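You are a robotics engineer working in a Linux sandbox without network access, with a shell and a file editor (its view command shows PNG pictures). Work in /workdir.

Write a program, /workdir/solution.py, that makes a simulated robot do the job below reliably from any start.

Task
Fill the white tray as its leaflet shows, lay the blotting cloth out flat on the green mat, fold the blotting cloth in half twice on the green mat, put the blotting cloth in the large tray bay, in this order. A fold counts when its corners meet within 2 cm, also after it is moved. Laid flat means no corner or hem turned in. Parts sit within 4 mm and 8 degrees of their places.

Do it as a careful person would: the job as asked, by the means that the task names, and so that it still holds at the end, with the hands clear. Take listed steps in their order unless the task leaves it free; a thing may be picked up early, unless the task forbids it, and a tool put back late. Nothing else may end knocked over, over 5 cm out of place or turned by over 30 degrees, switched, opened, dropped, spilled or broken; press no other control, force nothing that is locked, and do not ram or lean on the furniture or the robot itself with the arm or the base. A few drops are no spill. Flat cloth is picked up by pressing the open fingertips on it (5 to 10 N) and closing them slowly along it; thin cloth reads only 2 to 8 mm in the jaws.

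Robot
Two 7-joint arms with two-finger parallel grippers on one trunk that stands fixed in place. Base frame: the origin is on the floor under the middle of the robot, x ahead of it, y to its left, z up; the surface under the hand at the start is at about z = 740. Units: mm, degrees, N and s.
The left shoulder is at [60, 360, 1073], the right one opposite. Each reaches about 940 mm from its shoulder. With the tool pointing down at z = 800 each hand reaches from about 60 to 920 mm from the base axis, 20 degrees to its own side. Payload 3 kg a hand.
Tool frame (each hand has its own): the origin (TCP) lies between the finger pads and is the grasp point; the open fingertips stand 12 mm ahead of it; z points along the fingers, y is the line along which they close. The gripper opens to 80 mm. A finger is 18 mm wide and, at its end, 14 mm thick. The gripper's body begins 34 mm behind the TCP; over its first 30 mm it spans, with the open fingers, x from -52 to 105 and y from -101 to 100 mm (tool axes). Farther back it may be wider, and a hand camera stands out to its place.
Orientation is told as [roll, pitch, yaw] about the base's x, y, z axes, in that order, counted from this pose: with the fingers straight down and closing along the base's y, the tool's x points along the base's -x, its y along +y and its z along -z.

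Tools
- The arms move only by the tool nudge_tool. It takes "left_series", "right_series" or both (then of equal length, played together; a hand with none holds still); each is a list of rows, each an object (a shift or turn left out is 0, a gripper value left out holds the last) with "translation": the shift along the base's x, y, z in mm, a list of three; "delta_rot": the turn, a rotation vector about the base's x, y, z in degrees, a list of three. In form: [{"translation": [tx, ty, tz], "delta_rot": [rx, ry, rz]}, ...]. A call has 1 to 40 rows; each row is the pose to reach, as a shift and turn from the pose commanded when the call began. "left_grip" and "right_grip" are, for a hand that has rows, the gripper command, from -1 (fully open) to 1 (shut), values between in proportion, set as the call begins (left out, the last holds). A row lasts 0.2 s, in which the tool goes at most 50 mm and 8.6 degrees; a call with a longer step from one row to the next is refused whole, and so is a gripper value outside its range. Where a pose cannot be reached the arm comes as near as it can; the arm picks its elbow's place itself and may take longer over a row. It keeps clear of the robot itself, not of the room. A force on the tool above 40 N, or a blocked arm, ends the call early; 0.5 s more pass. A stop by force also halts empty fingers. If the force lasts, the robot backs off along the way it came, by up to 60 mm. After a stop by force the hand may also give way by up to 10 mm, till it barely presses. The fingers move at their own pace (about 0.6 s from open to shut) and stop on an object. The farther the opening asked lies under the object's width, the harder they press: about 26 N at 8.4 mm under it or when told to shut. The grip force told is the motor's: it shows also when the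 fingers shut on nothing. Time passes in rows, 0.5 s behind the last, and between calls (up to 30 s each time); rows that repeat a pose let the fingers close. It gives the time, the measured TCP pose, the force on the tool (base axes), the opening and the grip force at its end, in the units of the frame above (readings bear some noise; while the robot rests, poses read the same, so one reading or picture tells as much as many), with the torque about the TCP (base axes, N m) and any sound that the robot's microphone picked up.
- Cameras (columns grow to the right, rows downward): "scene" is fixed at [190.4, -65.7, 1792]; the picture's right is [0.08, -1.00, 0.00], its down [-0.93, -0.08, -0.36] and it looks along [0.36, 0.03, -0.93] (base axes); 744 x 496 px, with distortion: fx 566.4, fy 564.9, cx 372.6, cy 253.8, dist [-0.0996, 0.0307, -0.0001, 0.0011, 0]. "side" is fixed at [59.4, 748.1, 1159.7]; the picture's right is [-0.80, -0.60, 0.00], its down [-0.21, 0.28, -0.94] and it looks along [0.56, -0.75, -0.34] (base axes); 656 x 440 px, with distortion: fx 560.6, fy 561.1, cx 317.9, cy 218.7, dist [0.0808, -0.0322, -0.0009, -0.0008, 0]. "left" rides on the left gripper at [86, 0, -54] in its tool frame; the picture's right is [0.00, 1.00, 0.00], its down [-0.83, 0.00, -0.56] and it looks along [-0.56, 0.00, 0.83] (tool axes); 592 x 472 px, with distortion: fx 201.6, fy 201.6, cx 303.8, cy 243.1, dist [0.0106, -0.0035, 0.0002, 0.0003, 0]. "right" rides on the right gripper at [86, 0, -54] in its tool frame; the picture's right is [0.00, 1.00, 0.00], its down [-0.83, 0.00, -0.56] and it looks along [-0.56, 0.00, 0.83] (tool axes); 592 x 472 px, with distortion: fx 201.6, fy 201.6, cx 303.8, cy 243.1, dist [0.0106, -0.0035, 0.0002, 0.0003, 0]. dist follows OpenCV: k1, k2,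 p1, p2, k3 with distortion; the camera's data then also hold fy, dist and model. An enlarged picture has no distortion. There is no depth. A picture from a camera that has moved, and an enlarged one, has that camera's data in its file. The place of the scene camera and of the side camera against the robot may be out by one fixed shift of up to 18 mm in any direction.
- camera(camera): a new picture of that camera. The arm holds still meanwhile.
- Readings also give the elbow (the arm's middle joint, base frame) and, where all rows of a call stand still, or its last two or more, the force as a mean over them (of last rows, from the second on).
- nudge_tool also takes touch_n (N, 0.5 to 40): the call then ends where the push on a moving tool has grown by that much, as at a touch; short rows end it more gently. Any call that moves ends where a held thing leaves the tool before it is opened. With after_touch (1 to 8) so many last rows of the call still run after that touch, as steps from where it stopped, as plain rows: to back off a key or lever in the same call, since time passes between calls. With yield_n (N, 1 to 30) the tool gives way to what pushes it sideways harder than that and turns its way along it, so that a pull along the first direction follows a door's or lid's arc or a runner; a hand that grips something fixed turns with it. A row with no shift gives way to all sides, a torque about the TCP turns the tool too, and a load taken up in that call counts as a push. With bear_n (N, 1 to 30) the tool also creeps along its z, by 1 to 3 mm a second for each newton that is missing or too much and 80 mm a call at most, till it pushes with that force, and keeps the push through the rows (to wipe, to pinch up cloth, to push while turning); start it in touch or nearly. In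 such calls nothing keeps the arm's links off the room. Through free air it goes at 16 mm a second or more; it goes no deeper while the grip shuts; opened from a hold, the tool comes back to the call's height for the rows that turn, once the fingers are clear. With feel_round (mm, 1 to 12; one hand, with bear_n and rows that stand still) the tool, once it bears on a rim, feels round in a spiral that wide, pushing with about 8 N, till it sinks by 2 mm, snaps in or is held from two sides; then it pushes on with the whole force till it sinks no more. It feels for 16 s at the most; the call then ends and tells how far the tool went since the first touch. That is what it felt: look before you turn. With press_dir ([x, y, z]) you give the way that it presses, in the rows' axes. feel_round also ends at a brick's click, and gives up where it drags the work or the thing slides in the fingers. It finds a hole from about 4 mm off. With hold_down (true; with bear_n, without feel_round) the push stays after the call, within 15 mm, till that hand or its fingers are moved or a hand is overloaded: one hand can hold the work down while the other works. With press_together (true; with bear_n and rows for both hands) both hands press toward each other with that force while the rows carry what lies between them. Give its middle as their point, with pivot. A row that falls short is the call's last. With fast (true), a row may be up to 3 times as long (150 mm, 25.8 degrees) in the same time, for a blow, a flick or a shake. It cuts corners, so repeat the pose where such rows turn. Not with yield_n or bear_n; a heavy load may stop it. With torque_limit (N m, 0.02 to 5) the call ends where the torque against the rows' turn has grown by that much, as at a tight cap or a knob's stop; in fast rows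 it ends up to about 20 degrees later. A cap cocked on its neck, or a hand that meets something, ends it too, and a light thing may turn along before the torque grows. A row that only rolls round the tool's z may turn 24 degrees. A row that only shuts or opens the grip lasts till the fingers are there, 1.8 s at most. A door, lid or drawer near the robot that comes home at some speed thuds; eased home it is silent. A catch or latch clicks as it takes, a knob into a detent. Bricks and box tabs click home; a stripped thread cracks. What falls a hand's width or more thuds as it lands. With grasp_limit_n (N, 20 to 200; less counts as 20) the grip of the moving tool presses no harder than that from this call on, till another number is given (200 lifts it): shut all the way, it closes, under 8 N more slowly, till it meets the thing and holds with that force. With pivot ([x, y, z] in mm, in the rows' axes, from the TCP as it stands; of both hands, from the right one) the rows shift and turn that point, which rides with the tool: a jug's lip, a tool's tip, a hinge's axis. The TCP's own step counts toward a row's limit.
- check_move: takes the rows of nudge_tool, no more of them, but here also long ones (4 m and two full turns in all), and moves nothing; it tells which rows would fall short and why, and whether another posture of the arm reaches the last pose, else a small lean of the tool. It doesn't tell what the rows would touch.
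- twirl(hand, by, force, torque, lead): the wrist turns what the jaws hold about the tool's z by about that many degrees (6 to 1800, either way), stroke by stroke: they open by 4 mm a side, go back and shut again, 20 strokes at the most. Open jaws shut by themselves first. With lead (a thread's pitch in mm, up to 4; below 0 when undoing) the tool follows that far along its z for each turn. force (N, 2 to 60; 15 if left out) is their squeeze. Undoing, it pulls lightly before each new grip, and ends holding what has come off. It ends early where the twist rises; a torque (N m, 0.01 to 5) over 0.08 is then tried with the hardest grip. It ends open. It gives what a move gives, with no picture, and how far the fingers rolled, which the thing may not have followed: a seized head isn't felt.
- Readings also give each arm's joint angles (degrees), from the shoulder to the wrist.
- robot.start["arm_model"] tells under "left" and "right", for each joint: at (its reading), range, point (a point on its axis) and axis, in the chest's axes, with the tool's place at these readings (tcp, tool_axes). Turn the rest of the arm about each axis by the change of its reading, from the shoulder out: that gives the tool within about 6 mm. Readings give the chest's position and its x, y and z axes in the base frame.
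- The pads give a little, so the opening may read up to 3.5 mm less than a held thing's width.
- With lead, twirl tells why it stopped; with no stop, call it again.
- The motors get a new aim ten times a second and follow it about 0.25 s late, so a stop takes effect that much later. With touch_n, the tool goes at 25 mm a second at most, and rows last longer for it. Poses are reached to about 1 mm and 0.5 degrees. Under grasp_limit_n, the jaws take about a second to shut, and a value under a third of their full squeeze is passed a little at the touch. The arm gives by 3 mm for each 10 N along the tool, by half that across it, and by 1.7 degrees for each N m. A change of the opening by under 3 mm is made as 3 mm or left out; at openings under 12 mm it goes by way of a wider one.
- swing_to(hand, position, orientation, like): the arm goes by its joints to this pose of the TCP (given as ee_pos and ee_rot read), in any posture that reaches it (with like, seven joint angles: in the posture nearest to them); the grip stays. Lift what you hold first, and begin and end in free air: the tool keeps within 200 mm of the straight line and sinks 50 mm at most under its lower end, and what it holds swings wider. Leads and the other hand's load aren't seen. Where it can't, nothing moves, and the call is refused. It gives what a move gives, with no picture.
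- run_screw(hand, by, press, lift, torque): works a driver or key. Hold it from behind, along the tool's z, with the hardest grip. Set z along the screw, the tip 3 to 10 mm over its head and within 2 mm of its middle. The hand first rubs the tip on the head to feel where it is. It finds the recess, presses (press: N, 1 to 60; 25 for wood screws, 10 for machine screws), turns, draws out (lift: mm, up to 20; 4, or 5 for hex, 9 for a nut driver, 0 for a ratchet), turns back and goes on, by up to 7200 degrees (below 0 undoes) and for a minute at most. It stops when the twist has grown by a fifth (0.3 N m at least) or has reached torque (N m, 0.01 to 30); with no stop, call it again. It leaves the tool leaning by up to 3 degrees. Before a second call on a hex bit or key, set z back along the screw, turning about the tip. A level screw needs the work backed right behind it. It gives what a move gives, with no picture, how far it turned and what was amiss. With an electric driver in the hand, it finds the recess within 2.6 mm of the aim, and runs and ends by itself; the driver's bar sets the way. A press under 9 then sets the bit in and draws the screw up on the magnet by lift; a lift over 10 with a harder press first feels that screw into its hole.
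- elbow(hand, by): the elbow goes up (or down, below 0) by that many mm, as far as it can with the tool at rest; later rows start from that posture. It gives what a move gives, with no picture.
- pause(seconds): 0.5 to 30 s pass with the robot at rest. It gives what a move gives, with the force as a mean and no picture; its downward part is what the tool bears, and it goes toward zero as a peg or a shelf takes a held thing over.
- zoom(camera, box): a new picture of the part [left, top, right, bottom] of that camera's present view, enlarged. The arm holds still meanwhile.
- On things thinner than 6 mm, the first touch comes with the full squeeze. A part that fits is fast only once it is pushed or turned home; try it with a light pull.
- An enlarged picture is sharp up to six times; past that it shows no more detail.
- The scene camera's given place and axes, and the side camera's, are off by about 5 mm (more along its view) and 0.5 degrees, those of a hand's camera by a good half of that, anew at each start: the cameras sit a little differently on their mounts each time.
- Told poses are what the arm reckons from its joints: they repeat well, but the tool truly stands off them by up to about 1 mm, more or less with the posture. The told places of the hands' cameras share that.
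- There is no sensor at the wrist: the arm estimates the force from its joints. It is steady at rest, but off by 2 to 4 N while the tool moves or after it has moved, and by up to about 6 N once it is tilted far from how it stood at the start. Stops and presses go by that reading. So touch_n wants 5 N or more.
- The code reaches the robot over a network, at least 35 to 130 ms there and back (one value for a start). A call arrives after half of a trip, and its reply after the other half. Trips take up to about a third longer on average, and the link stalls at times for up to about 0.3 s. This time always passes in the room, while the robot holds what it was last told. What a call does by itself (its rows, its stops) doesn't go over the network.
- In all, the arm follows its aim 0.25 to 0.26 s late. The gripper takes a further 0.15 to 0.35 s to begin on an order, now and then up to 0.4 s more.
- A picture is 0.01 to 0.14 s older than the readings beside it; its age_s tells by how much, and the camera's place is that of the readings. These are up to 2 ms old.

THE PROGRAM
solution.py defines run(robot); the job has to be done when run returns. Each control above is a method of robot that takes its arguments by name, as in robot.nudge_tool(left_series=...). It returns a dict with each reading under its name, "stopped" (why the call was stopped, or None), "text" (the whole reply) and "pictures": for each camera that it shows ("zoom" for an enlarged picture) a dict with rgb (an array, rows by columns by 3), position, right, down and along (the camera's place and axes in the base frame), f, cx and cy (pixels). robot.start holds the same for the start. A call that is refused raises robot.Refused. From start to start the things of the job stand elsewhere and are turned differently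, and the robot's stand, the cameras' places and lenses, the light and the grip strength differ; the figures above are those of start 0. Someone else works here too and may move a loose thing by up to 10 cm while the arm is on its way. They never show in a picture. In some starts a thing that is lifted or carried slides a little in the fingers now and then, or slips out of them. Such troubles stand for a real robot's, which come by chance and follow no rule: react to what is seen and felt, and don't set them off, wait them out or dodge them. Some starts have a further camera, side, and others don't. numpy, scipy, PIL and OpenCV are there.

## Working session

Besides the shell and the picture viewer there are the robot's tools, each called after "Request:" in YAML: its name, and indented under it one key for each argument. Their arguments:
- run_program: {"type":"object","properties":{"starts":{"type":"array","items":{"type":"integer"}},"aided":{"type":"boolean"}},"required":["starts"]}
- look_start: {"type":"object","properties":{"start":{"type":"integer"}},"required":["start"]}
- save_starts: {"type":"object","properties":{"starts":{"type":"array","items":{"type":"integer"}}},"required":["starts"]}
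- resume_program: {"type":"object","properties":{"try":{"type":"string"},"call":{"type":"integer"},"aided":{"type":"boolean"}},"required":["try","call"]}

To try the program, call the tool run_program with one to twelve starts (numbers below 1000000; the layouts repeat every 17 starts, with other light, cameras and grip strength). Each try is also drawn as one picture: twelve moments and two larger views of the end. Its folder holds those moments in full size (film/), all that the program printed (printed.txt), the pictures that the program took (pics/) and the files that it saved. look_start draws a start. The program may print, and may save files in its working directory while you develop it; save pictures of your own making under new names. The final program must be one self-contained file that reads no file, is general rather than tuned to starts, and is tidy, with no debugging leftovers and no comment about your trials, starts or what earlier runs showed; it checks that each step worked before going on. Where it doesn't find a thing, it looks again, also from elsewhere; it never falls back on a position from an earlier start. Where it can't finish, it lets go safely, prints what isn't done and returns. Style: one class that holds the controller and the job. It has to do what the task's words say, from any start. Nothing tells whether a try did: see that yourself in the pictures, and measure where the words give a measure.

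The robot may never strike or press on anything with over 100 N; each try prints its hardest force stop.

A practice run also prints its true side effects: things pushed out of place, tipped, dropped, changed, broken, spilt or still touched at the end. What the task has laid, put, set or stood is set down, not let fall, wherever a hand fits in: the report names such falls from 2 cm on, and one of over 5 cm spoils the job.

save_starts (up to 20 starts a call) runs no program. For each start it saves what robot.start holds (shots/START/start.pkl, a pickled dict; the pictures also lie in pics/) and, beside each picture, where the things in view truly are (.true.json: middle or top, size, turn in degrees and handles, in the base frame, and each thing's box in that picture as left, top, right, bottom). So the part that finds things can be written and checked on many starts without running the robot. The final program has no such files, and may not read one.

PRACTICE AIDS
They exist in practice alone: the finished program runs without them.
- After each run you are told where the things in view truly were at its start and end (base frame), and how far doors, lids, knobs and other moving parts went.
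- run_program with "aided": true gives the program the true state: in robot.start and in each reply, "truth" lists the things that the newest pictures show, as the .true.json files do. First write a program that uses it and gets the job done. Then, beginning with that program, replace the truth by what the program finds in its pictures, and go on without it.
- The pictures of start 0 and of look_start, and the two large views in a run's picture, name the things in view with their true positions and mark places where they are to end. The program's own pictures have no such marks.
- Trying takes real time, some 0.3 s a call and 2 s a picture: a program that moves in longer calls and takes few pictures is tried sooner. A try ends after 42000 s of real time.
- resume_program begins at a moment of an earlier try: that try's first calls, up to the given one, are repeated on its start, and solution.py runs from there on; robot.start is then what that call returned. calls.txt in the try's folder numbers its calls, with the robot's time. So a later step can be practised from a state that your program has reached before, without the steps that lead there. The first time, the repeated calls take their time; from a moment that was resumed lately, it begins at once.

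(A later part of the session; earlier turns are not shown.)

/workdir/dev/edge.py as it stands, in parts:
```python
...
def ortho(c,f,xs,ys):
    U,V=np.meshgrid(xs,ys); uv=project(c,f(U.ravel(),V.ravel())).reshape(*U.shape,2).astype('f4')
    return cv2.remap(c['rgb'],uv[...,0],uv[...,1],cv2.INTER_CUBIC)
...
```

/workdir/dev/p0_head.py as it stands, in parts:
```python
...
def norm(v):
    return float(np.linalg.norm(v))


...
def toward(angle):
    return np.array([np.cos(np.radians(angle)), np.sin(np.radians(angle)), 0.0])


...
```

```bash
cd /workdir && cat dev/b0.sh dev/t_head.py dev/t_cloth1.py dev/t_cloth2.py
```

```text
#!/bin/bash
python3 - "$1" <<'P'
import sys
b=open('dev/base.py').read(); b=b[b.index('def project'):]
t=open(sys.argv[1]).read().replace('#MOTION',open('dev/p2_motion.py').read())
open('solution.py','w').write(open('dev/p0_head.py').read()+b+t)
P
python3 -m py_compile solution.py

class Job0:
    def __init__(self, robot):
        self.robot, self.state = robot, robot.start
        self.aim = {h: self.pose(h) for h in HANDS}
        chest = np.array(robot.start["chest position"])
        self.shoulder = {h: chest + robot.start["arm_model"][h]["point"][0] for h in HANDS} if "arm_model" in robot.start else {"left":np.array([60,360,1073.]),"right":np.array([60,-360,1073.])}
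#MOTION
    def log(self,tag):
        s=self.state
        print(tag,s['time_s'],*[f"{h[0]}:{np.round(self.pose(h)[0]-self.aim[h][0],1).tolist()} w{self.width(h)} F{np.round(s[h+'_wrist_force']).astype(int).tolist()}" for h in HANDS],s['stopped'] or '')
    def snap(self,tag,p,r=230,cams=('side',)):
        for cam in cams:
            o=zoom_at(self.robot,cam,self.robot.start['pictures'][cam],p,r)
        t=things(o).get('blotting cloth')
        print('  ',tag,t and (np.array(t['own_corners']).astype(int).tolist(),t['top_z'],t['lies_open']))
        return t and np.array(t['own_corners'])

class Job0:
    def __init__(self, robot):
        self.robot, self.state = robot, robot.start
        self.aim = {h: self.pose(h) for h in HANDS}
        chest = np.array(robot.start["chest position"])
        self.shoulder = {h: chest + robot.start["arm_model"][h]["point"][0] for h in HANDS} if "arm_model" in robot.start else {"left":np.array([60,360,1073.]),"right":np.array([60,-360,1073.])}
#MOTION
    def log(self,tag):
        s=self.state
        print(tag,s['time_s'],*[f"{h[0]}:{np.round(self.pose(h)[0]-self.aim[h][0],1).tolist()} w{self.width(h)} F{np.round(s[h+'_wrist_force']).astype(int).tolist()}" for h in HANDS],s['stopped'] or '')
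    def snap(self,tag,p,r=230,cams=('side',)):
        for cam in cams:
            o=zoom_at(self.robot,cam,self.robot.start['pictures'][cam],p,r)
        t=things(o).get('blotting cloth')
        print('  ',tag,t and (np.array(t['own_corners']).astype(int).tolist(),t['top_z'],t['lies_open']))
        return t and np.array(t['own_corners'])
    def pinch(self,poses,layers,w=PINCH_OPEN):
        z=BENCH+TIP+layers*1.0
        self.travel({h:(at_height(p,z+8),r) for h,(p,r) in poses.items()},opening=w); self.log('over')
        self.move({h:(at_height(p,z-2.3),r) for h,(p,r) in poses.items()},step=4)
        self.move({h:(at_height(p,self.pose(h)[0][2]-2.6),r) for h,(p,r) in poses.items()},step=4); self.log('pressed')
        self.grip(list(poses),0); self.log('shut')
    def run(self):
        T=things(self.robot.start); C=np.array(T['blotting cloth']['own_corners'])
        m=np.array(T['green mat']['top']); tr=T['build-up tray']
        ymin=min((np.array(tr['centre'])+a*102*toward(tr['yaw'])+b*155*toward(tr['yaw']+90))[1] for a in(-1,1) for b in(-1,1))
        yl=min(ymin-10,m[1]+190); xn=m[0]-195+12
        t=unit(at_height(C[2]-C[1],0)); n=np.cross(UP,t); y0=heading(t)
        A=C[1]+PINCH_IN*n+PINCH_ALONG*t; Bp=C[2]+PINCH_IN*n-PINCH_ALONG*t; span=norm(A-Bp)
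        self.pinch({'right':(A,tool_rot(y0)),'left':(Bp,tool_rot(y0-180))},1)
        self.snap('pinched',(A+Bp)/2)
        def pair(mid,ang,lean=0):
            d=toward(ang); l=lean*toward(ang-90)[:2]
            return {'right':self.leaned('right',mid-d*span/2,ang,l),'left':self.leaned('left',mid+d*span/2,ang-180,l)}
        def play(seq,**k):
            self.play({h:[s[h] for s in seq] for h in HANDS},**k)
        A=self.aim['right'][0]; H=1055; seq=[]
        for s in ease(np.arange(1,19)/18):
            ang=y0+(90-y0)*ease(np.clip(s*1.25-.15,0,1)); a=A+s*(np.array([A[0]+60,A[1],H])-A)
            seq.append(pair(a+toward(ang)*span/2,ang))
        play(seq); self.log('lifted'); mid=a+toward(90)*span/2
        self.snap('lifted',mid-UP*120,260)
        hang=CLOTH-PINCH_IN-PINCH_OPEN/2; drag=15
        goal=np.array([xn+CLOTH+drag,yl-CLOTH/2,H]); seq=[]
        for s in ease(np.arange(1,26)/25):
            p=mid+(goal-mid)*[s**2,s,s]; seq.append(pair(p,90,35*s))
        play(seq); self.log('carried'); self.snap('carried',goal-UP*150,260)
        z0=BENCH+TIP+hang+8; z1=BENCH+TIP+6; x1=xn+(CLOTH-hang)-4; seq=[]
        for s in (.3,.7,1): seq.append(pair(goal+(z0-H)*s*UP,90,35))
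        for s in np.arange(1,21)/20:
            seq.append(pair(np.array([goal[0]+s*(x1+drag-goal[0]),goal[1],z0+s*(z1+8-z0)]),90,35*(1-s)))
        for s in (.4,.8,1): seq.append(pair(np.array([x1+drag*(1-s),goal[1],z1+8*(1-s)]),90))
        play(seq); self.log('laid'); ctr=np.array([xn+130,goal[1],760]); self.snap('laid',ctr)
        self.grip(HANDS,30); self.shift(HANDS,UP*40,15); self.park()
        C=self.snap('flat',ctr,cams=('side','scene')); print('wanted',xn,yl)
        # first fold
        near=C[np.argsort(C[:,0])[:2]]; far=C[np.argsort(C[:,0])[2:]]
        near=near[np.argsort(near[:,1])]; far=far[np.argsort(far[:,1])]
        t=unit(at_height(near[1]-near[0],0)); n=np.cross(t,UP); ang=heading(t)
        A=near[0]+PINCH_IN*n+PINCH_ALONG*t; Bp=near[1]+PINCH_IN*n-PINCH_ALONG*t; span=norm(A-Bp)
        self.pinch({'right':(A,tool_rot(ang)),'left':(Bp,tool_rot(ang-180))},1)
        mid=at_height((A+Bp)/2,z1); back=0
        while self.spare_reach('left',(at_height(far[1]-n*(28+back)-t*15,z1),tool_rot(0)))<-8 and back<120: back+=5
        print('back',back)
        seq=[pair(mid+UP*(4+back*.3*s)-n*back*s,ang) for s in ease(np.arange(1,7)/6)]
        play(seq); C=self.snap('drawn',ctr)
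        far=C[np.argsort(C[:,0])[2:]]; far=far[np.argsort(far[:,1])]
        t=unit(at_height(far[1]-far[0],0)); n=np.cross(t,UP); ang2=heading(t)
        end=at_height(far.mean(0)-n*(CLOTH-hang-4),z1+2); a=(self.aim['left'][0]+self.aim['right'][0])/2; seq=[]
        for s in ease(np.arange(1,21)/20):
            seq.append(pair(a+s*(end-a)+UP*75*np.sin(np.pi*s)**.8,ang+(ang2-ang)*s))
        play(seq); self.log('over'); self.snap('folded held',ctr)
        self.grip(HANDS,30); self.shift(HANDS,UP*40,15); self.park()
        C=self.snap('fold1',ctr,cams=('side','scene'))
        # second fold, right edge to left edge
        R=C[np.argsort(C[:,1])[:2]].mean(0); L=C[np.argsort(C[:,1])[2:]].mean(0); t=unit(at_height(L-R,0)); n=np.cross(t,UP)
        yaw=heading(t)-90
        A=R-n*62+t*PINCH_IN
        self.pinch({'right':(A,tool_rot(yaw))},2)
        a=self.aim['right'][0]+UP*5; end=at_height(L-n*62-t*(CLOTH-hang-4),z1+5)
        self.play({'right':[(a+s*(end-a)+UP*75*np.sin(np.pi*s)**.8,tool_rot(yaw)) for s in ease(np.arange(1,21)/20)]}); self.log('over')
        self.snap('folded held',ctr)
        self.grip(['right'],30); self.shift(['right'],UP*40,15); self.park()
        C=self.snap('fold2',ctr,cams=('side','scene'))
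        # packet
        A=C.mean(0)-n*55-t*(PINCH_IN+4)
        self.pinch({'right':(A,tool_rot(yaw))},4,32)
        self.shift(['right'],UP*170-t*60,15); self.log('up'); self.snap('up',ctr+UP*60)
        a=self.aim['right'][0]; self.move({'right':[(at_height(a,BENCH+TIP+105),tool_rot(yaw)),(at_height(a+t*90,z1+4),tool_rot(yaw))]},12)
        self.grip(['right'],36); self.shift(['right'],UP*40,15); self.park()
        C=self.snap('moved',ctr,cams=('side','scene'))
def run(robot): Job0(robot).run()

class Job0:
    def __init__(self, robot):
        self.robot, self.state = robot, robot.start
        self.aim = {h: self.pose(h) for h in HANDS}
        chest = np.array(robot.start["chest position"])
        self.shoulder = {h: chest + robot.start["arm_model"][h]["point"][0] for h in HANDS} if "arm_model" in robot.start else {"left":np.array([60,360,1073.]),"right":np.array([60,-360,1073.])}
#MOTION
    def log(self,tag):
        s=self.state
        print(tag,s['time_s'],*[f"{h[0]}:{np.round(self.pose(h)[0]-self.aim[h][0],1).tolist()} w{self.width(h)} F{np.round(s[h+'_wrist_force']).astype(int).tolist()}" for h in HANDS],s['stopped'] or '')
    def snap(self,tag,p,r=230,cams=('side',)):
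        for cam in cams:
            o=zoom_at(self.robot,cam,self.robot.start['pictures'][cam],p,r)
        t=things(o).get('blotting cloth')
        print('  ',tag,t and (np.array(t['own_corners']).astype(int).tolist(),t['top_z'],t['lies_open']))
        return t and np.array(t['own_corners'])

    def pinch(self,poses,layers,w):
        z=BENCH+TIP+layers*1.0
        for h,(p,r) in poses.items():
            self.travel({h:(at_height(p,z+8),r)},opening=w)
            if norm(self.pose(h)[0]-at_height(p,z+8))>3: print('SHORT',h,self.pose(h)[0],p,self.state['text'][-200:]); raise Unfinished
        self.move({h:(at_height(p,z-2.3),r) for h,(p,r) in poses.items()},step=4)
        self.move({h:(at_height(p,self.pose(h)[0][2]-3),r) for h,(p,r) in poses.items()},step=4)
        self.grip(list(poses),0); self.grip(list(poses),0,2); self.log('shut')
    def release(self,hands,out,mode):
        if mode=='plain':
            self.play({h:[(self.aim[h][0]+out*d,self.aim[h][1]) for d in (0,3,7,8)] for h in hands},16)
            self.move({h:(self.aim[h][0]+out*10+UP*40,self.aim[h][1]) for h in hands},12)
        else:
            self.play({h:[(self.aim[h][0]+out*d,self.aim[h][1]) for d in (0,3,7,8)] for h in hands},16)
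            self.move({h:[(self.aim[h][0]+out*45-UP*2,self.aim[h][1]),(self.aim[h][0]+out*50+UP*40,self.aim[h][1])] for h in hands},8)
    def run(self):
        T=things(self.robot.start); C=np.array(T['blotting cloth']['own_corners'])
        m=np.array(T['green mat']['top']); tr=T['build-up tray']
        e,w0,mode,zr={57:(14,16,'plain',4),12:(18,20,'plain',4),-44:(14,16,'sweep',4),-18:(22,24,'sweep',4),42:(10,14,'plain',4),23:(18,20,'plain',14)}[int(tr['centre'][1])]
        print('variant',e,w0,mode,zr); a_in=e-w0/2; b_in=13
        ymin=min((np.array(tr['centre'])+a*102*toward(tr['yaw'])+b*155*toward(tr['yaw']+90))[1] for a in(-1,1) for b in(-1,1))
        yl=min(ymin-25,m[1]+190); xn=m[0]-195+20
        t=unit(at_height(C[2]-C[1],0)); n=np.cross(UP,t); y0=heading(t)
        A=C[1]+a_in*n+b_in*t; Bp=C[2]+a_in*n-b_in*t; span=norm(A-Bp)
        self.travel({'left':(at_height(Bp,900),tool_rot(y0-180))})
        for lean in (0,10,20):
            g=(at_height(A,760),tool_rot(y0,lean*t[:2]))
            r=self.robot.check_move(right_series=self.rows('right',[(at_height(A,900),g[1]),g]),left_series=self.rows('left',[(at_height(Bp,760),tool_rot(y0-180))]*2))['text']
            print(lean,r[:160])
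            if 'short' not in r: break
        self.pinch({'left':(Bp,tool_rot(y0-180)),'right':(A,g[1])},1,w0)
        for h in HANDS: self.robot.zoom(camera=h,box=[234,260,374,372])
        def pair(mid,ang,lean=0,rl=0):
            d=toward(ang); l=lean*toward(ang-90)[:2]
            return {'right':self.leaned('right',mid-d*span/2,ang,l+rl*d[:2]),'left':self.leaned('left',mid+d*span/2,ang-180,l)}
        def play(seq,**k):
            if not self.play({h:[s[h] for s in seq] for h in HANDS},**k): self.log('STOP'); raise Unfinished
        A=self.aim['right'][0]; H=1065; seq=[]; s0=span
        for s in ease(np.arange(1,19)/18):
            span=s0+(CLOTH-2*b_in-4-s0)*s
            ang=y0+(90-y0)*ease(np.clip(s*1.25-.15,0,1)); a=A+s*(np.array([A[0]+60,A[1],H])-A)
            seq.append(pair(a+toward(ang)*span/2,ang,0,lean*(1-s)))
        play(seq); self.log('lifted'); mid=a+toward(90)*span/2
        self.snap('lifted',mid-UP*120,260)
        hang=CLOTH-e; drag=15
        goal=np.array([xn+CLOTH+drag,yl-CLOTH/2,H]); seq=[]
        for s in ease(np.arange(1,22)/21):
            p=mid+(goal-mid)*[s**2,s,s]; seq.append(pair(p,90,35*s))
        z0=BENCH+TIP+hang+8; z1=BENCH+TIP+zr; x1=xn+e-zr
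        for s in (0,.3,.7,1): seq.append(pair(goal+(z0-H)*s*UP,90,35))
        play(seq); seq=[]
        for s in np.arange(1,21)/20:
            seq.append(pair(np.array([goal[0]+s*(x1+drag-goal[0]),goal[1],z0+s*(z1+8-z0)]),90,35*(1-s)))
        for s in (.4,.8,1): seq.append(pair(np.array([x1+drag*(1-s),goal[1],z1+8*(1-s)]),90))
        play(seq); self.log('laid'); ctr=np.array([xn+130,goal[1],760])
        for h in HANDS: self.robot.zoom(camera=h,box=[204,230,404,390])
        self.release(HANDS,np.array([-1.,0,0]),mode); self.park()
        C=self.snap('flat',ctr,190,cams=('scene',)); print('wanted',xn,yl)
def run(robot):
    try: Job0(robot).run()
    except Unfinished: pass
```

```bash
cd /workdir && cat dev/base.py dev/edge.py dev/meas1.py; cat dev/mont.py; cat summ.py
```

```text
import numpy as np, cv2, pickle, json, time
from scipy.spatial.transform import Rotation as Rot
R0=np.diag([-1.,1,-1])
def rot_of(rpy): return Rot.from_euler('xyz',rpy,degrees=True).as_matrix()@R0
def rpy_of(R): return Rot.from_matrix(R@R0.T).as_euler('xyz',degrees=True)
class B:
    def __init__(s,robot):
        s.r=robot; s.last=robot.start; s.n=0
        s.cmd={h:(np.array(s.last[h+'_ee_pos']),rot_of(s.last[h+'_ee_rot'])) for h in('left','right')}
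    def rows(s,h,p,R,n):
        p0,Rc=s.cmd[h]; d=np.array(p)-p0; w=Rot.from_matrix(R@Rc.T).as_rotvec(degrees=True)
        return [dict(translation=list(map(float,d*k/n)),delta_rot=list(map(float,w*k/n))) for k in range(1,n+1)]
    def go(s,step=40,**kw):
        T={h:kw.pop(h) for h in('left','right') if h in kw}
        n=1
        for h,(p,rpy) in T.items():
            R=rot_of(rpy); p0,Rc=s.cmd[h]
            n=max(n,int(np.ceil(np.linalg.norm(np.array(p)-p0)/step)),int(np.ceil(np.degrees(Rot.from_matrix(R@Rc.T).magnitude())/8)))
        a={h+'_series':s.rows(h,p,rot_of(rpy),n) for h,(p,rpy) in T.items()}
        s.last=o=s.r.nudge_tool(**a,**kw)
        for h,(p,rpy) in T.items():
            s.cmd[h]=(np.array(p,float),rot_of(rpy)) if not o['stopped'] else (np.array(o[h+'_ee_pos']),rot_of(o[h+'_ee_rot']))
        return o
    def save(s,name,o): pickle.dump(o,open(name+'.pkl','wb'))
def project(c,P):
    P=np.atleast_2d(P)-c['position']; x=P@c['right']; y=P@c['down']; z=P@c['along']; x=x/z;y=y/z
    if c.get('dist') is not None:
        k1,k2,p1,p2,k3=c['dist']; r=x*x+y*y; g=1+k1*r+k2*r*r+k3*r**3
        x,y=x*g+2*p1*x*y+p2*(r+2*x*x),y*g+p1*(r+2*y*y)+2*p2*x*y
    return np.stack([c['f']*x+c['cx'],c.get('fy',c['f'])*y+c['cy']],1)
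def gv(w): return float(np.clip(1-w/40.,-1,1))
def things(o): return {x['name']:x for x in o['truth']}
def st(o,h): return f"t={o['time_s']} {h} p={o[h+'_ee_pos']} r={o[h+'_ee_rot']} F={o[h+'_wrist_force']} w={o[h+'_width']} ff={o[h+'_finger_force']} stop={o['stopped']}"
def zoom_at(robot,cam,c,P,r):
    P=np.array(P,float); u=project(c,P)[0]; d=r*c['f']/((P-c['position'])@c['along'])
    H,W=c['rgb'].shape[:2]; a=W/H
    d=min(d,H/2-1); u=np.clip(u,[d*a,d],[W-d*a,H-d])
    return robot.zoom(camera=cam,box=[int(u[0]-d*a),int(u[1]-d),int(u[0]+d*a),int(u[1]+d)])
def cl(o):
    t=things(o).get('blotting cloth')
    return None if t is None else {k:t[k] for k in t if k in('own_corners','top_z','lies_open')}
import numpy as np, cv2
from scipy.spatial.transform import Rotation as Rot
from scipy.optimize import least_squares
from scipy.ndimage import map_coordinates
from base import project
def moved(c,x):
    c=dict(c); R=Rot.from_rotvec(np.radians(x[3:6])).as_matrix()
    c['position']=c['position']+x[:3]
    for k in('right','down','along'): c[k]=R@c[k]
    return c
def seg(a,b,step=6):
    a,b=np.array(a,float),np.array(b,float); n=max(2,int(np.linalg.norm(b-a)/step)); t=(np.arange(n)+.5)/n
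    return a+t[:,None]*(b-a),np.tile((b-a)/np.linalg.norm(b-a),(n,1))
def measure(c,img,P,T,r):
    u=project(c,P); t=project(c,P+T*.5)-u; t/=np.linalg.norm(t,axis=1)[:,None]; n=np.stack([t[:,1],-t[:,0]],1)
    s=np.arange(-r-1,r+1.01,.5); q=u[:,None]+s[None,:,None]*n[:,None]
    pr=sum(map_coordinates(img,[q[...,1]+k*t[:,1:],q[...,0]+k*t[:,:1]],order=1,mode='nearest') for k in(-1.5,0,1.5))/3
    g=pr[:,3:-1]-pr[:,1:-3]; i=np.clip(g.argmax(1),1,g.shape[1]-2); k=np.arange(len(P))
    a,b,d=g[k,i-1],g[k,i],g[k,i+1]; off=s[2:-2][i]+.5*np.clip(.5*(a-d)/np.minimum(a-2*b+d,-1e-6),-1,1)
    H,W=img.shape; ok=(u[:,0]>r)&(u[:,0]<W-r)&(u[:,1]>r)&(u[:,1]<H-r)
    return u+off[:,None]*n,n,b*ok
def ortho(c,f,xs,ys):
    U,V=np.meshgrid(xs,ys); uv=project(c,f(U.ravel(),V.ravel())).reshape(*U.shape,2).astype('f4')
    return cv2.remap(c['rgb'],uv[...,0],uv[...,1],cv2.INTER_CUBIC)
def gray(c): return cv2.GaussianBlur(c['rgb'].astype('f4').mean(2),(0,0),.7)
def line(a,b,n):
    a,b=np.array(a,float),np.array(b,float); t=(np.arange(n)+.5)/n
    return np.c_[a+t[:,None]*(b-a),np.tile((b-a)/np.linalg.norm(b-a),(n,1))]
def box(w,h,z,cx=0,cy=0,sign=1,n=24,trim=6):
    x,y=w/2,h/2; S=[((-x+trim,-y),(x-trim,-y)),((x,-y+trim),(x,y-trim)),((x-trim,y),(-x+trim,y)),((-x,y-trim),(-x,-y+trim))]
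    E=np.vstack([line((a[0]+cx,a[1]+cy,z),(b[0]+cx,b[1]+cy,z),n) for a,b in S]); E[:,3:]*=sign; return E
def circ(r,z,cx=0,cy=0,sign=1,n=40):
    a=np.arange(n)*2*np.pi/n; return np.c_[cx+r*np.cos(a),cy+r*np.sin(a),0*a+z,-sign*np.sin(a),sign*np.cos(a),0*a]
def put(x,E):
    R=Rot.from_euler('z',x[2],degrees=True).as_matrix(); return E[:,:3]@R.T+[x[0],x[1],740],E[:,3:]@R.T
import pickle,glob,cv2,numpy as np,sys
sys.path.insert(0,'dev')
from base import *; from edge import *
D=pickle.load(open('runs/007_start6/close.pkl','rb'))
S0=dict(h=16,w=4,vd=-45,hd=16,wd=4,pu=-39,pv=-85,pw=98,ph=68,pz=10,piw=88,pih=58,ru=59,rv=-85,ro=30,ri=24,rz=11)
K=list(S0)
def tray(p):
    s=dict(zip(K,p)); globals().update(s)
    return np.vstack([box(204,310,h),box(204-2*w,310-2*w,h,sign=-1),line((-92,vd-wd/2,hd),(92,vd-wd/2,hd),24),line((92,vd+wd/2,hd),(-92,vd+wd/2,hd),24),
      box(pw,ph,pz,pu,pv,n=12,trim=10),box(piw,pih,pz,pu,pv,-1,n=12),circ(ro,rz,ru,rv),circ(ri,rz,ru,rv,-1)])
def cam(n,x):
    c=D[n]['pic']
    if n[0]=='z': return moved(c,x[:6])
    R=rot_of(D[n]['state']['left_ee_rot']); return moved(c,np.r_[R@x[9:12],R@x[12:15]])
def model(n,x):
    if n=='z_mat': return put([605,-205,0],box(390,400,0,sign=-1,n=50))
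    return put(x[6:9],tray(x[15:]))
x0=np.zeros(15+len(K)); x0[6:9]=590,57,-89; x0[15:]=list(S0.values()); x=x0.copy()
sig=np.r_[[15]*3,[.5]*3,1,1,1,[3]*3,[.3]*3,[2]*len(K)]
names=['z_mat','z_tray','z_small','h0','h1','h2']
for it,r in enumerate([22,10,3,3,3,3,3,2,2,2]):
    M={}
    for n in names:
        if it<2 and n!='z_mat': continue
        c=cam(n,x); P,T=model(n,x); u,nn,g=measure(c,gray(D[n]['pic']),P,T,r*(1 if n in('z_tray','z_mat') else 2.5)); M[n]=(u,nn,g>3)
    def res(x):
        o=[(x-x0)/sig]
        for n,(u,nn,k) in M.items(): o.append((((project(cam(n,x),model(n,x)[0]) -u)*nn).sum(1))[k]/(.7 if it>1 else 3))
        return np.concatenate(o)
    s=least_squares(res,x,loss='cauchy',max_nfev=15); x=s.x
print(np.round(x[:15],2),np.median(abs(s.fun))); print(dict(zip(K,np.round(x[15:],2).tolist())))
pickle.dump(x,open('/tmp/x6.pkl','wb'))
ims=[]
for n in('z_small','h1'):
    im=D[n]['pic']['rgb'][:,:,::-1].copy()
    for u in project(cam(n,x),model(n,x)[0]): cv2.circle(im,tuple((u*16).astype(int)),14,(0,0,255),-1,cv2.LINE_AA,4)
    ims.append(cv2.resize(im,(int(im.shape[1]*500/im.shape[0]),500)))
cv2.imwrite('/tmp/a.png',np.hstack(ims))
import sys,cv2,numpy as np
# mont.py out cols width files...
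out,cols,w=sys.argv[1],int(sys.argv[2]),int(sys.argv[3]); fs=sys.argv[4:]
ims=[]
for f in fs:
    im=cv2.imread(f); im=cv2.resize(im,(w,int(im.shape[0]*w/im.shape[1])),interpolation=cv2.INTER_AREA if w<im.shape[1] else cv2.INTER_CUBIC)
    cv2.putText(im,f.split('/')[-1][:-4][:24],(3,14),0,.45,(0,0,255),1); ims.append(im)
h=max(i.shape[0] for i in ims)
ims=[np.pad(i,((0,h-i.shape[0]),(0,0),(0,0))) for i in ims]
while len(ims)%cols: ims.append(ims[0]*0)
cv2.imwrite(out,np.vstack([np.hstack(ims[i:i+cols]) for i in range(0,len(ims),cols)]))
import pickle,json,glob
import numpy as np, cv2
ims=[]
for s in range(17):
    d=pickle.load(open(f'shots/{s}/start.pkl','rb'))
    T={}
    for f in glob.glob(f'shots/{s}/pics/*.true.json'):
        for t in json.load(open(f))['things']: T[t['name']]=t
    print('==',s,list(d['pictures']),d['left_ee_pos'],d['right_ee_pos'],d['chest position'],d['pictures']['scene']['position'],d['pictures']['scene']['rgb'].shape,d['pictures']['scene']['f'],d['pictures']['left']['f'],d['pictures']['left']['rgb'].shape)
    for n,t in T.items():
        if 'section' in n or ' die' in n: continue
        t={k:v for k,v in t.items() if k not in('name','box','tilt')}
        print('  ',n,json.dumps(t).replace('.0','').replace('"',''))
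    im=d['pictures']['scene']['rgb'][:,:,::-1].copy()
    im=cv2.resize(im,(744,496)); cv2.putText(im,str(s),(10,480),0,1.2,(0,0,255),2)
    ims.append(im)
ims.append(ims[0]*0)
for k in range(3):
    a=ims[k*6:k*6+6]
    cv2.imwrite(f'/tmp/m{k}.png',np.vstack([np.hstack(a[i:i+2]) for i in (0,2,4)]))
```

```bash
cd /workdir && python3 -c "
import json,pickle
d=json.load(open('shots/0/'+[f for f in __import__('os').listdir('shots/0') if 'scene.true' in f][0])) if any('scene.true' in f for f in __import__('os').listdir('shots/0')) else None
import os;print(os.listdir('shots/0'), os.listdir('shots/0/pics') if os.path.isdir('shots/0/pics') else '')
print(json.dumps(d)[:5000])
s=pickle.load(open('shots/0/start.pkl','rb'));print(s.keys());print(s['arm_model']['left'])
"
```

```text
['start.pkl', 'pics'] ['000_scene.png', '000_left.json', '000_left.png', '000_side.true.json', '000_scene.json', '000_scene.true.json', '000_right.true.json', '000_right.png', '000_left.true.json', '000_side.json', '000_right.json', '000_side.png']
null
dict_keys(['stopped', 'text', 'time_s', 'left_ee_pos', 'left_ee_rot', 'left_wrist_force', 'left_ft_torque', 'left_width', 'left_finger_force', 'left_joint angles', 'left_elbow', 'right_ee_pos', 'right_ee_rot', 'right_wrist_force', 'right_ft_torque', 'right_width', 'right_finger_force', 'right_joint angles', 'right_elbow', 'chest position', 'chest axes', 'pictures', 'arm_model'])
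{'at': [-1.61, -9.71, -0.84, 131.97, -0.17, 57.75, -2.38], 'range': [[-164.0, 164.0], [-99.0, 99.0], [-164.0, 164.0], [6.0, 174.0], [-164.0, 164.0], [-33.0, 179.0], [-209.0, 119.0]], 'point': [[60.0, 360.0, 0.0], [60.0, 360.0, 0.0], [6.7, 358.5, 311.5], [87.9, 362.0, 325.4], [456.4, 377.3, 190.2], [456.4, 377.3, 190.2], [544.3, 381.0, 83.2]], 'axis': [[0.0, 0.0, -1.0], [-0.0282, 0.9996, 0.0], [0.1687, 0.0048, -0.9857], [-0.0425, 0.9991, -0.0025], [-0.8449, -0.0346, 0.5338], [-0.0409, 0.9992, 0.0001], [0.0002, -0.0001, 1.0]], 'slides': [False, False, False, False, False, False, False], 'tcp': [544.3, 381.0, -16.8], 'tool_axes': [[-1.0, 0.0006, 0.0002], [0.0006, 1.0, 0.0001], [-0.0002, 0.0001, -1.0]]}
```

```bash
cd /workdir && python3 summ.py | head -32 | cut -c1-420
```

```text
== 0 ['scene', 'right', 'left', 'side'] [544.4, 380.8, 1056.2] [525.8, -118.9, 1064.4] [0.2, 0.1, 1073.1] [ 190.4  -65.7 1792. ] (496, 744, 3) 566.4 201.6 (472, 592, 3)
   build-up tray {centre: [523, 42, 752], size: [204, 310, 25], yaw: 110, foot_top_z: [740, 765]}
   welled mixing plate {centre: [729, 245, 747], size: [85, 55, 15], yaw: 1, foot_top_z: [740, 755]}
   rinsing cup {centre: [709, 353, 765], size: [50, 49, 50], yaw: -118, foot_top_z: [740, 790]}
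   build-up brush {centre: [740, 14, 763], size: [170, 9, 9], yaw: -89, foot_top_z: [756, 769]}
   blotting cloth {centre: [522, 296, 742], corners: [[659, 332, 741], [402, 395, 741], [398, 206, 741], [655, 198, 741]], top_z: 757, own_corners: [[376, 333, 741], [398, 206, 741], [655, 198, 741], [606, 227, 752]], lies_open: 0.59}
   green mat {top: [555, -255, 740], size: [400, 390], yaw: -90}
   large tray bay {top: [472, 24, 744], size: [192, 190], yaw: 110}
   wooden brush rest {centre: [739, 27, 752], size: [115, 32, 25], yaw: -89, foot_top_z: [740, 765]}
== 1 ['scene', 'right', 'left', 'side'] [452.1, 253.1, 976.3] [623.2, -151.1, 1067.8] [-0.1, -0.1, 1072.9] [ 341.1   76.9 1805.2] (496, 744, 3) 572.4 201.6 (472, 592, 3)
   build-up tray {centre: [572, -49, 752], size: [204, 310, 25], yaw: -157, foot_top_z: [740, 765]}
   welled mixing plate {centre: [748, 207, 747], size: [85, 55, 15], yaw: -87, foot_top_z: [740, 755]}
   rinsing cup {centre: [746, 304, 765], size: [50, 49, 50], yaw: 85, foot_top_z: [740, 790]}
   build-up brush {centre: [816, 158, 744], size: [170, 9, 9], yaw: 83, foot_top_z: [738, 751]}
   blotting cloth {centre: [567, 256, 742], corners: [[707, 168, 741], [701, 303, 741], [440, 345, 741], [450, 156, 741]], top_z: 757, own_corners: [[418, 282, 741], [450, 156, 741], [707, 168, 741], [656, 193, 752]], lies_open: 0.6}
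   green mat {top: [605, -305, 740], size: [400, 390], yaw: -90}
   large tray bay {top: [593, -99, 744], size: [192, 190], yaw: -157}
   wooden brush rest {centre: [781, 74, 752], size: [115, 32, 25], yaw: -101, foot_top_z: [740, 765]}
   die rack {centre: [895, -215, 753], size: [170, 132, 26], yaw: -90, foot_top_z: [740, 766]}
== 2 ['scene', 'right', 'left', 'side'] [484.7, 307.9, 1065.5] [596.0, -225.4, 1063.9] [0.2, -0.1, 1072.8] [ 286.7 -108.3 1794.3] (496, 744, 3) 559.6 201.6 (472, 592, 3)
   build-up tray {centre: [582, -47, 752], size: [204, 310, 25], yaw: 15, foot_top_z: [740, 765]}
   welled mixing plate {centre: [757, 234, 747], size: [85, 55, 15], yaw: -91, foot_top_z: [740, 755]}
   rinsing cup {centre: [817, 324, 765], size: [50, 49, 50], yaw: -179, foot_top_z: [740, 790]}
   build-up brush {centre: [823, 192, 744], size: [170, 9, 9], yaw: -97, foot_top_z: [738, 751]}
   blotting cloth {centre: [572, 246, 742], corners: [[709, 282, 741], [452, 345, 741], [448, 156, 741], [705, 148, 741]], top_z: 757, own_corners: [[426, 283, 741], [448, 156, 741], [705, 148, 741], [656, 177, 752]], lies_open: 0.59}
   green mat {top: [605, -305, 740], size: [400, 390], yaw: -90}
   large tray bay {top: [568, 5, 744], size: [192, 190], yaw: 15}
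   die rack {centre: [895, -215, 753], size: [170, 132, 26], yaw: -90, foot_top_z: [740, 766]}
== 3 ['scene', 'right', 'left', 'side'] [512.8, 176.5, 1010.6] [484.4, -233.6, 1058.3] [0.0, -0.0, 1073.0] [ 230.6 -315.5 1792.8] (496, 744, 3) 357.7 201.6 (472, 592, 3)
   build-up tray {centre: [418, -139, 752], size: [204, 310, 25], yaw: 174, foot_top_z: [740, 765]}
   welled mixing plate {centre: [666, 179, 747], size: [85, 55, 15], yaw: 90, foot_top_z: [740, 755]}
   rinsing cup {centre: [685, 291, 765], size: [50, 49, 50], yaw: 95, foot_top_z: [740, 790]}Traceback (most recent call last):
  File "/workdir/summ.py", line 13, in <module>
    print('  ',n,json.dumps(t).replace('.0','').replace('"',''))
    ~~~~~^^^^^^^^^^^^^^^^^^^^^^^^^^^^^^^^^^^^^^^^^^^^^^^^^^^^^^^
BrokenPipeError: [Errno 32] Broken pipe
```

View /workdir/start0/pics/000_scene.png

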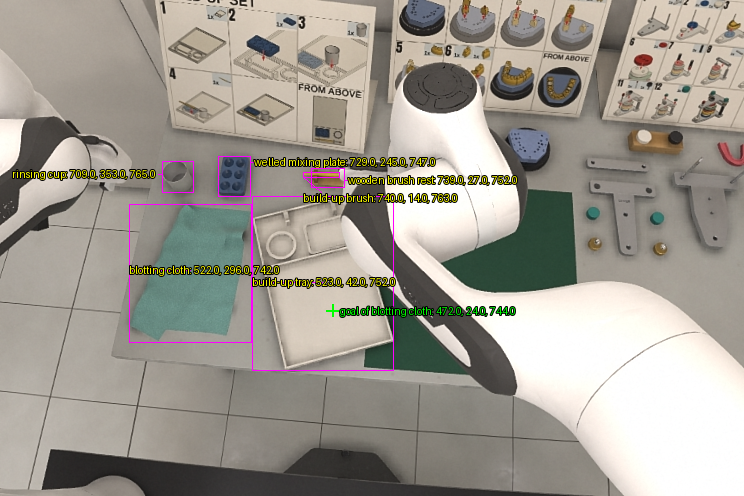

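```bash
cd /workdir && cat > /tmp/o.py <<'E'
import sys; sys.path.insert(0,'dev')
import pickle,cv2,numpy as np
from edge import ortho
ims=[]
for s in [1,2,3,5,6,7,8,9,10,13,15,16]:
    D=pickle.load(open(f'runs/005_start{s}/survey.pkl','rb')); c=D['scene']['pic']
    im=ortho(c,lambda U,V:np.c_[V,U,0*U+742],np.arange(500,-620,-2.2),np.arange(980,220,-2.2))[:,:,::-1].copy()
    cv2.putText(im,str(s),(5,335),0,.9,(0,0,255),2); ims.append(im)
cv2.imwrite('/tmp/a.png',np.vstack([np.hstack(ims[i:i+3]) for i in range(0,12,3)]))
E
python3 /tmp/o.py
```

```text
(no output)
```

View /tmp/a.png

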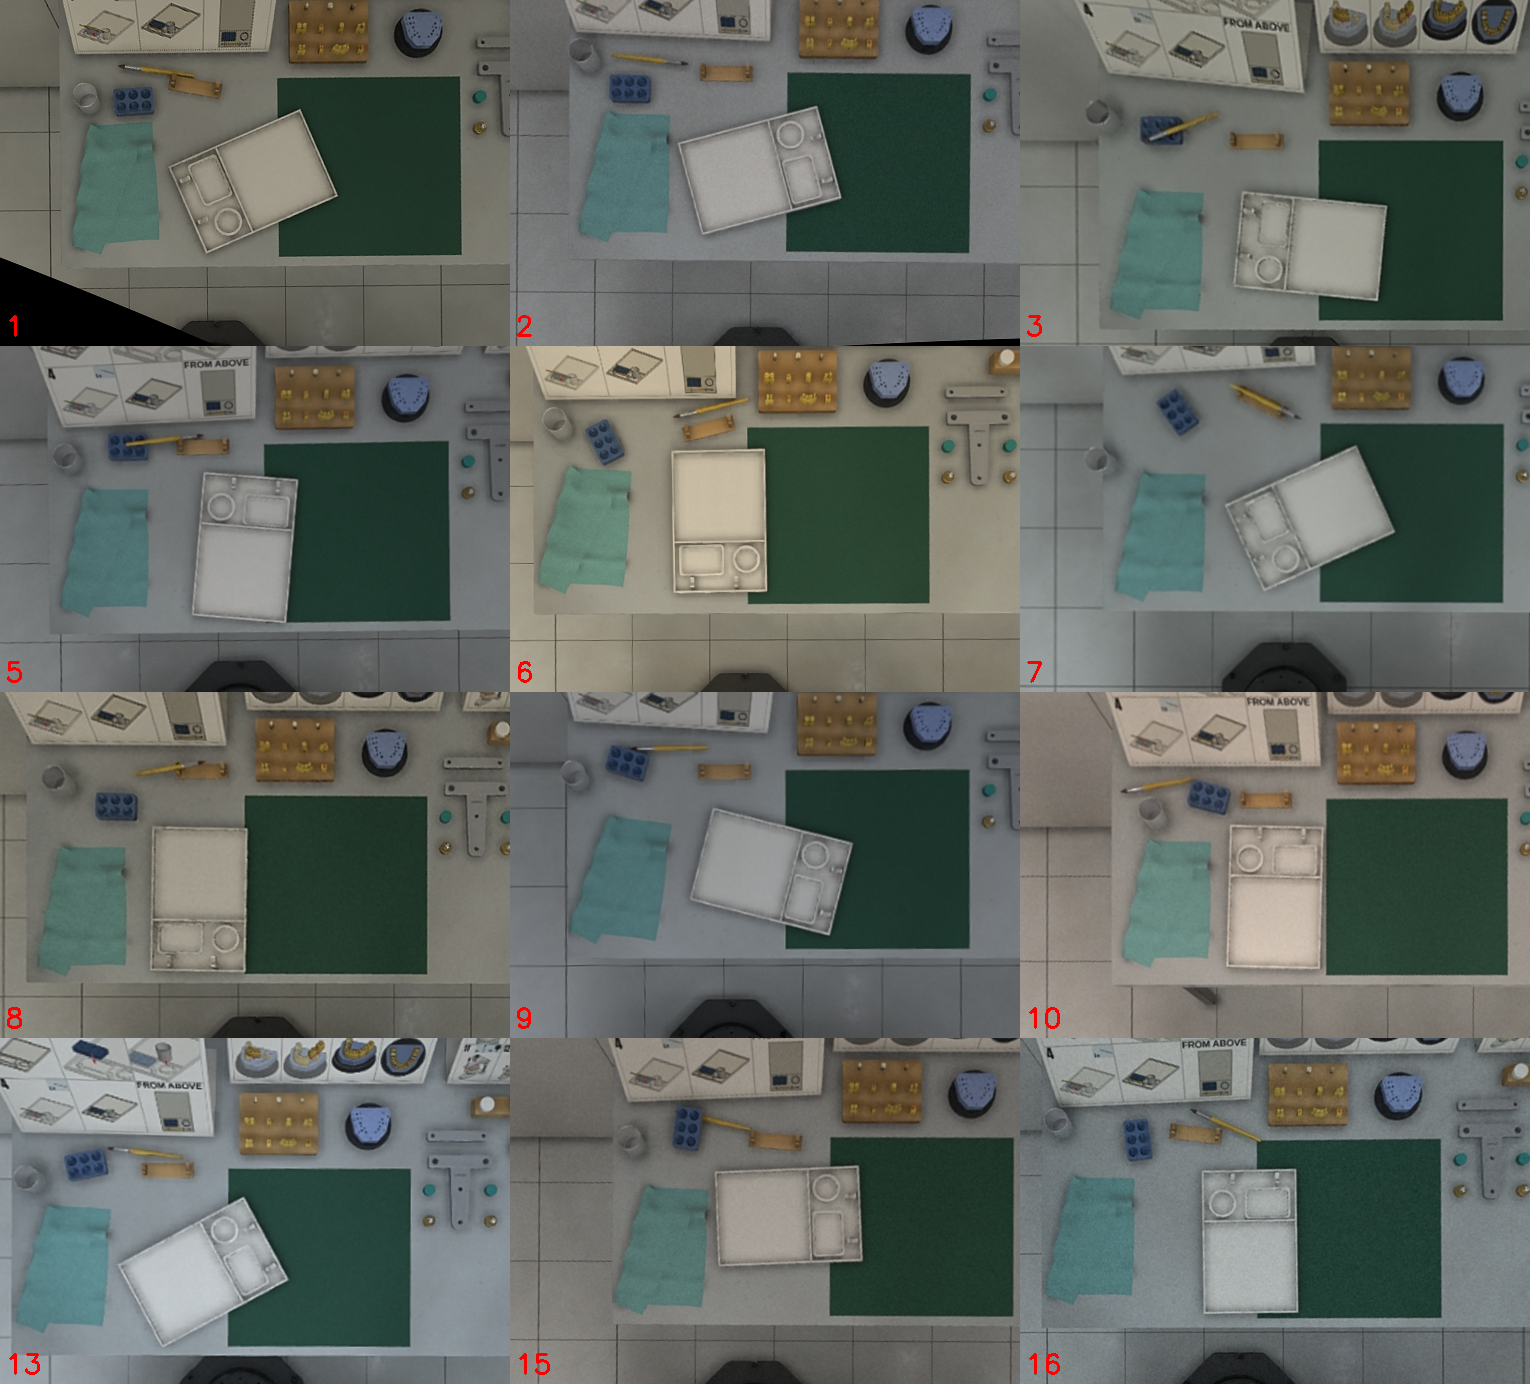

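```bash
cd /workdir && cat > dev/truth.py <<'E'
import json,glob,pickle,numpy as np
def truth(s):
    T={}
    for f in glob.glob(f'/workdir/shots/{s}/pics/*.true.json'):
        for t in json.load(open(f))['things']: T[t['name']]=t
    return T
E
cat > /tmp/o.py <<'E'
import sys; sys.path.insert(0,'dev')
from truth import *; from p0_head import *
for s in range(17):
    T=truth(s); C=np.array(T['blotting cloth']['own_corners'],float); tr=T['build-up tray']; m=T['green mat']['top']
    u,v=toward(tr['yaw']),toward(tr['yaw']+90); c=np.array(tr['centre'],float)
    d=lambda p: norm(np.maximum(np.abs([(p-c)@u,(p-c)@v])-[102,155],0))
    ys=[(c+a*102*u+b*155*v)[1] for a in(-1,1) for b in(-1,1)]
    print(s,C[1][:2],C[2][:2],'R->far',int(norm(C[2][:2]-[60,-360])),'L->near',int(norm(C[1][:2]-[60,360])),'tray gap',int(d(C[1])),int(d(C[2])),int(min(d(C[1]+k*(C[2]-C[1])) for k in np.linspace(0,1,30))),'yaw',tr['yaw'],'mat',m[:2],'free',int(min(ys)-(m[1]-200)),'span',int(min(C[1][1],C[2][1])-(m[1]-200)))
E
python3 /tmp/o.py; ls runs/008_start15/pics | head -30
```

```text
0 [398. 206.] [655. 198.] R->far 815 L->near 371 tray gap 94 22 8 yaw 110.0 mat [555.0, -255.0] free 348 span 653
1 [450. 156.] [707. 168.] R->far 835 L->near 440 tray gap 81 107 29 yaw -157.0 mat [605.0, -305.0] free 273 span 661
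2 [448. 156.] [705. 148.] R->far 821 L->near 438 tray gap 75 67 20 yaw 15.0 mat [605.0, -305.0] free 281 span 653
3 [279. 105.] [535.  93.] R->far 656 L->near 336 tray gap 95 87 76 yaw 174.0 mat [455.0, -355.0] free 251 span 648
4 [449. 201.] [706. 215.] R->far 864 L->near 420 tray gap 56 61 56 yaw -88.0 mat [605.0, -255.0] free 394 span 656
5 [398. 206.] [655. 198.] R->far 815 L->near 371 tray gap 103 117 103 yaw 85.0 mat [555.0, -255.0] free 328 span 653
6 [448. 271.] [704. 251.] R->far 887 L->near 398 tray gap 114 89 89 yaw -89.0 mat [605.0, -205.0] free 357 span 656
7 [431. 101.] [688.  95.] R->far 775 L->near 452 tray gap 124 81 47 yaw -156.0 mat [605.0, -355.0] free 237 span 650
8 [378. 204.] [635. 204.] R->far 805 L->near 354 tray gap 58 62 58 yaw -91.0 mat [555.0, -255.0] free 391 span 659
9 [428. 179.] [682. 142.] R->far 799 L->near 410 tray gap 116 79 63 yaw -14.0 mat [605.0, -305.0] free 256 span 647
10 [398. 106.] [655.  98.] R->far 750 L->near 422 tray gap 45 42 42 yaw 89.0 mat [555.0, -355.0] free 406 span 653
11 [448. 206.] [705. 199.] R->far 853 L->near 417 tray gap 66 29 18 yaw -5.0 mat [605.0, -255.0] free 314 span 654
12 [371. 277.] [625. 253.] R->far 833 L->near 321 tray gap 92 61 28 yaw 163.0 mat [555.0, -205.0] free 288 span 658
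13 [354. 270.] [610. 251.] R->far 822 L->near 307 tray gap 96 115 27 yaw 28.0 mat [505.0, -205.0] free 268 span 656
14 [417. 114.] [672. 116.] R->far 775 L->near 433 tray gap 30 32 30 yaw -90.0 mat [555.0, -355.0] free 435 span 669
15 [377.  74.] [633.  59.] R->far 709 L->near 426 tray gap 97 16 16 yaw 2.0 mat [555.0, -405.0] free 331 span 664
16 [411. 271.] [668. 263.] R->far 870 L->near 362 tray gap 158 146 146 yaw 91.0 mat [555.0, -205.0] free 312 span 668
000_left.json
000_left.png
000_right.json
000_right.png
000_scene.json
000_scene.png
000_side.json
000_side.png
006_zoom.json
006_zoom.png
009_zoom.json
009_zoom.png
012_zoom.json
012_zoom.png
015_zoom.json
015_zoom.png
020_zoom.json
020_zoom.png
021_zoom.json
021_zoom.png
029_zoom.json
029_zoom.png
032_zoom.json
032_zoom.png
037_zoom.json
037_zoom.png
038_zoom.json
038_zoom.png
046_zoom.json
046_zoom.png
```

```bash
cd /workdir && python3 dev/mont.py /tmp/a.png 3 520 runs/008_start15/pics/0{06,09,12,15,20,21}_zoom.png
```

```text
(no output)
```

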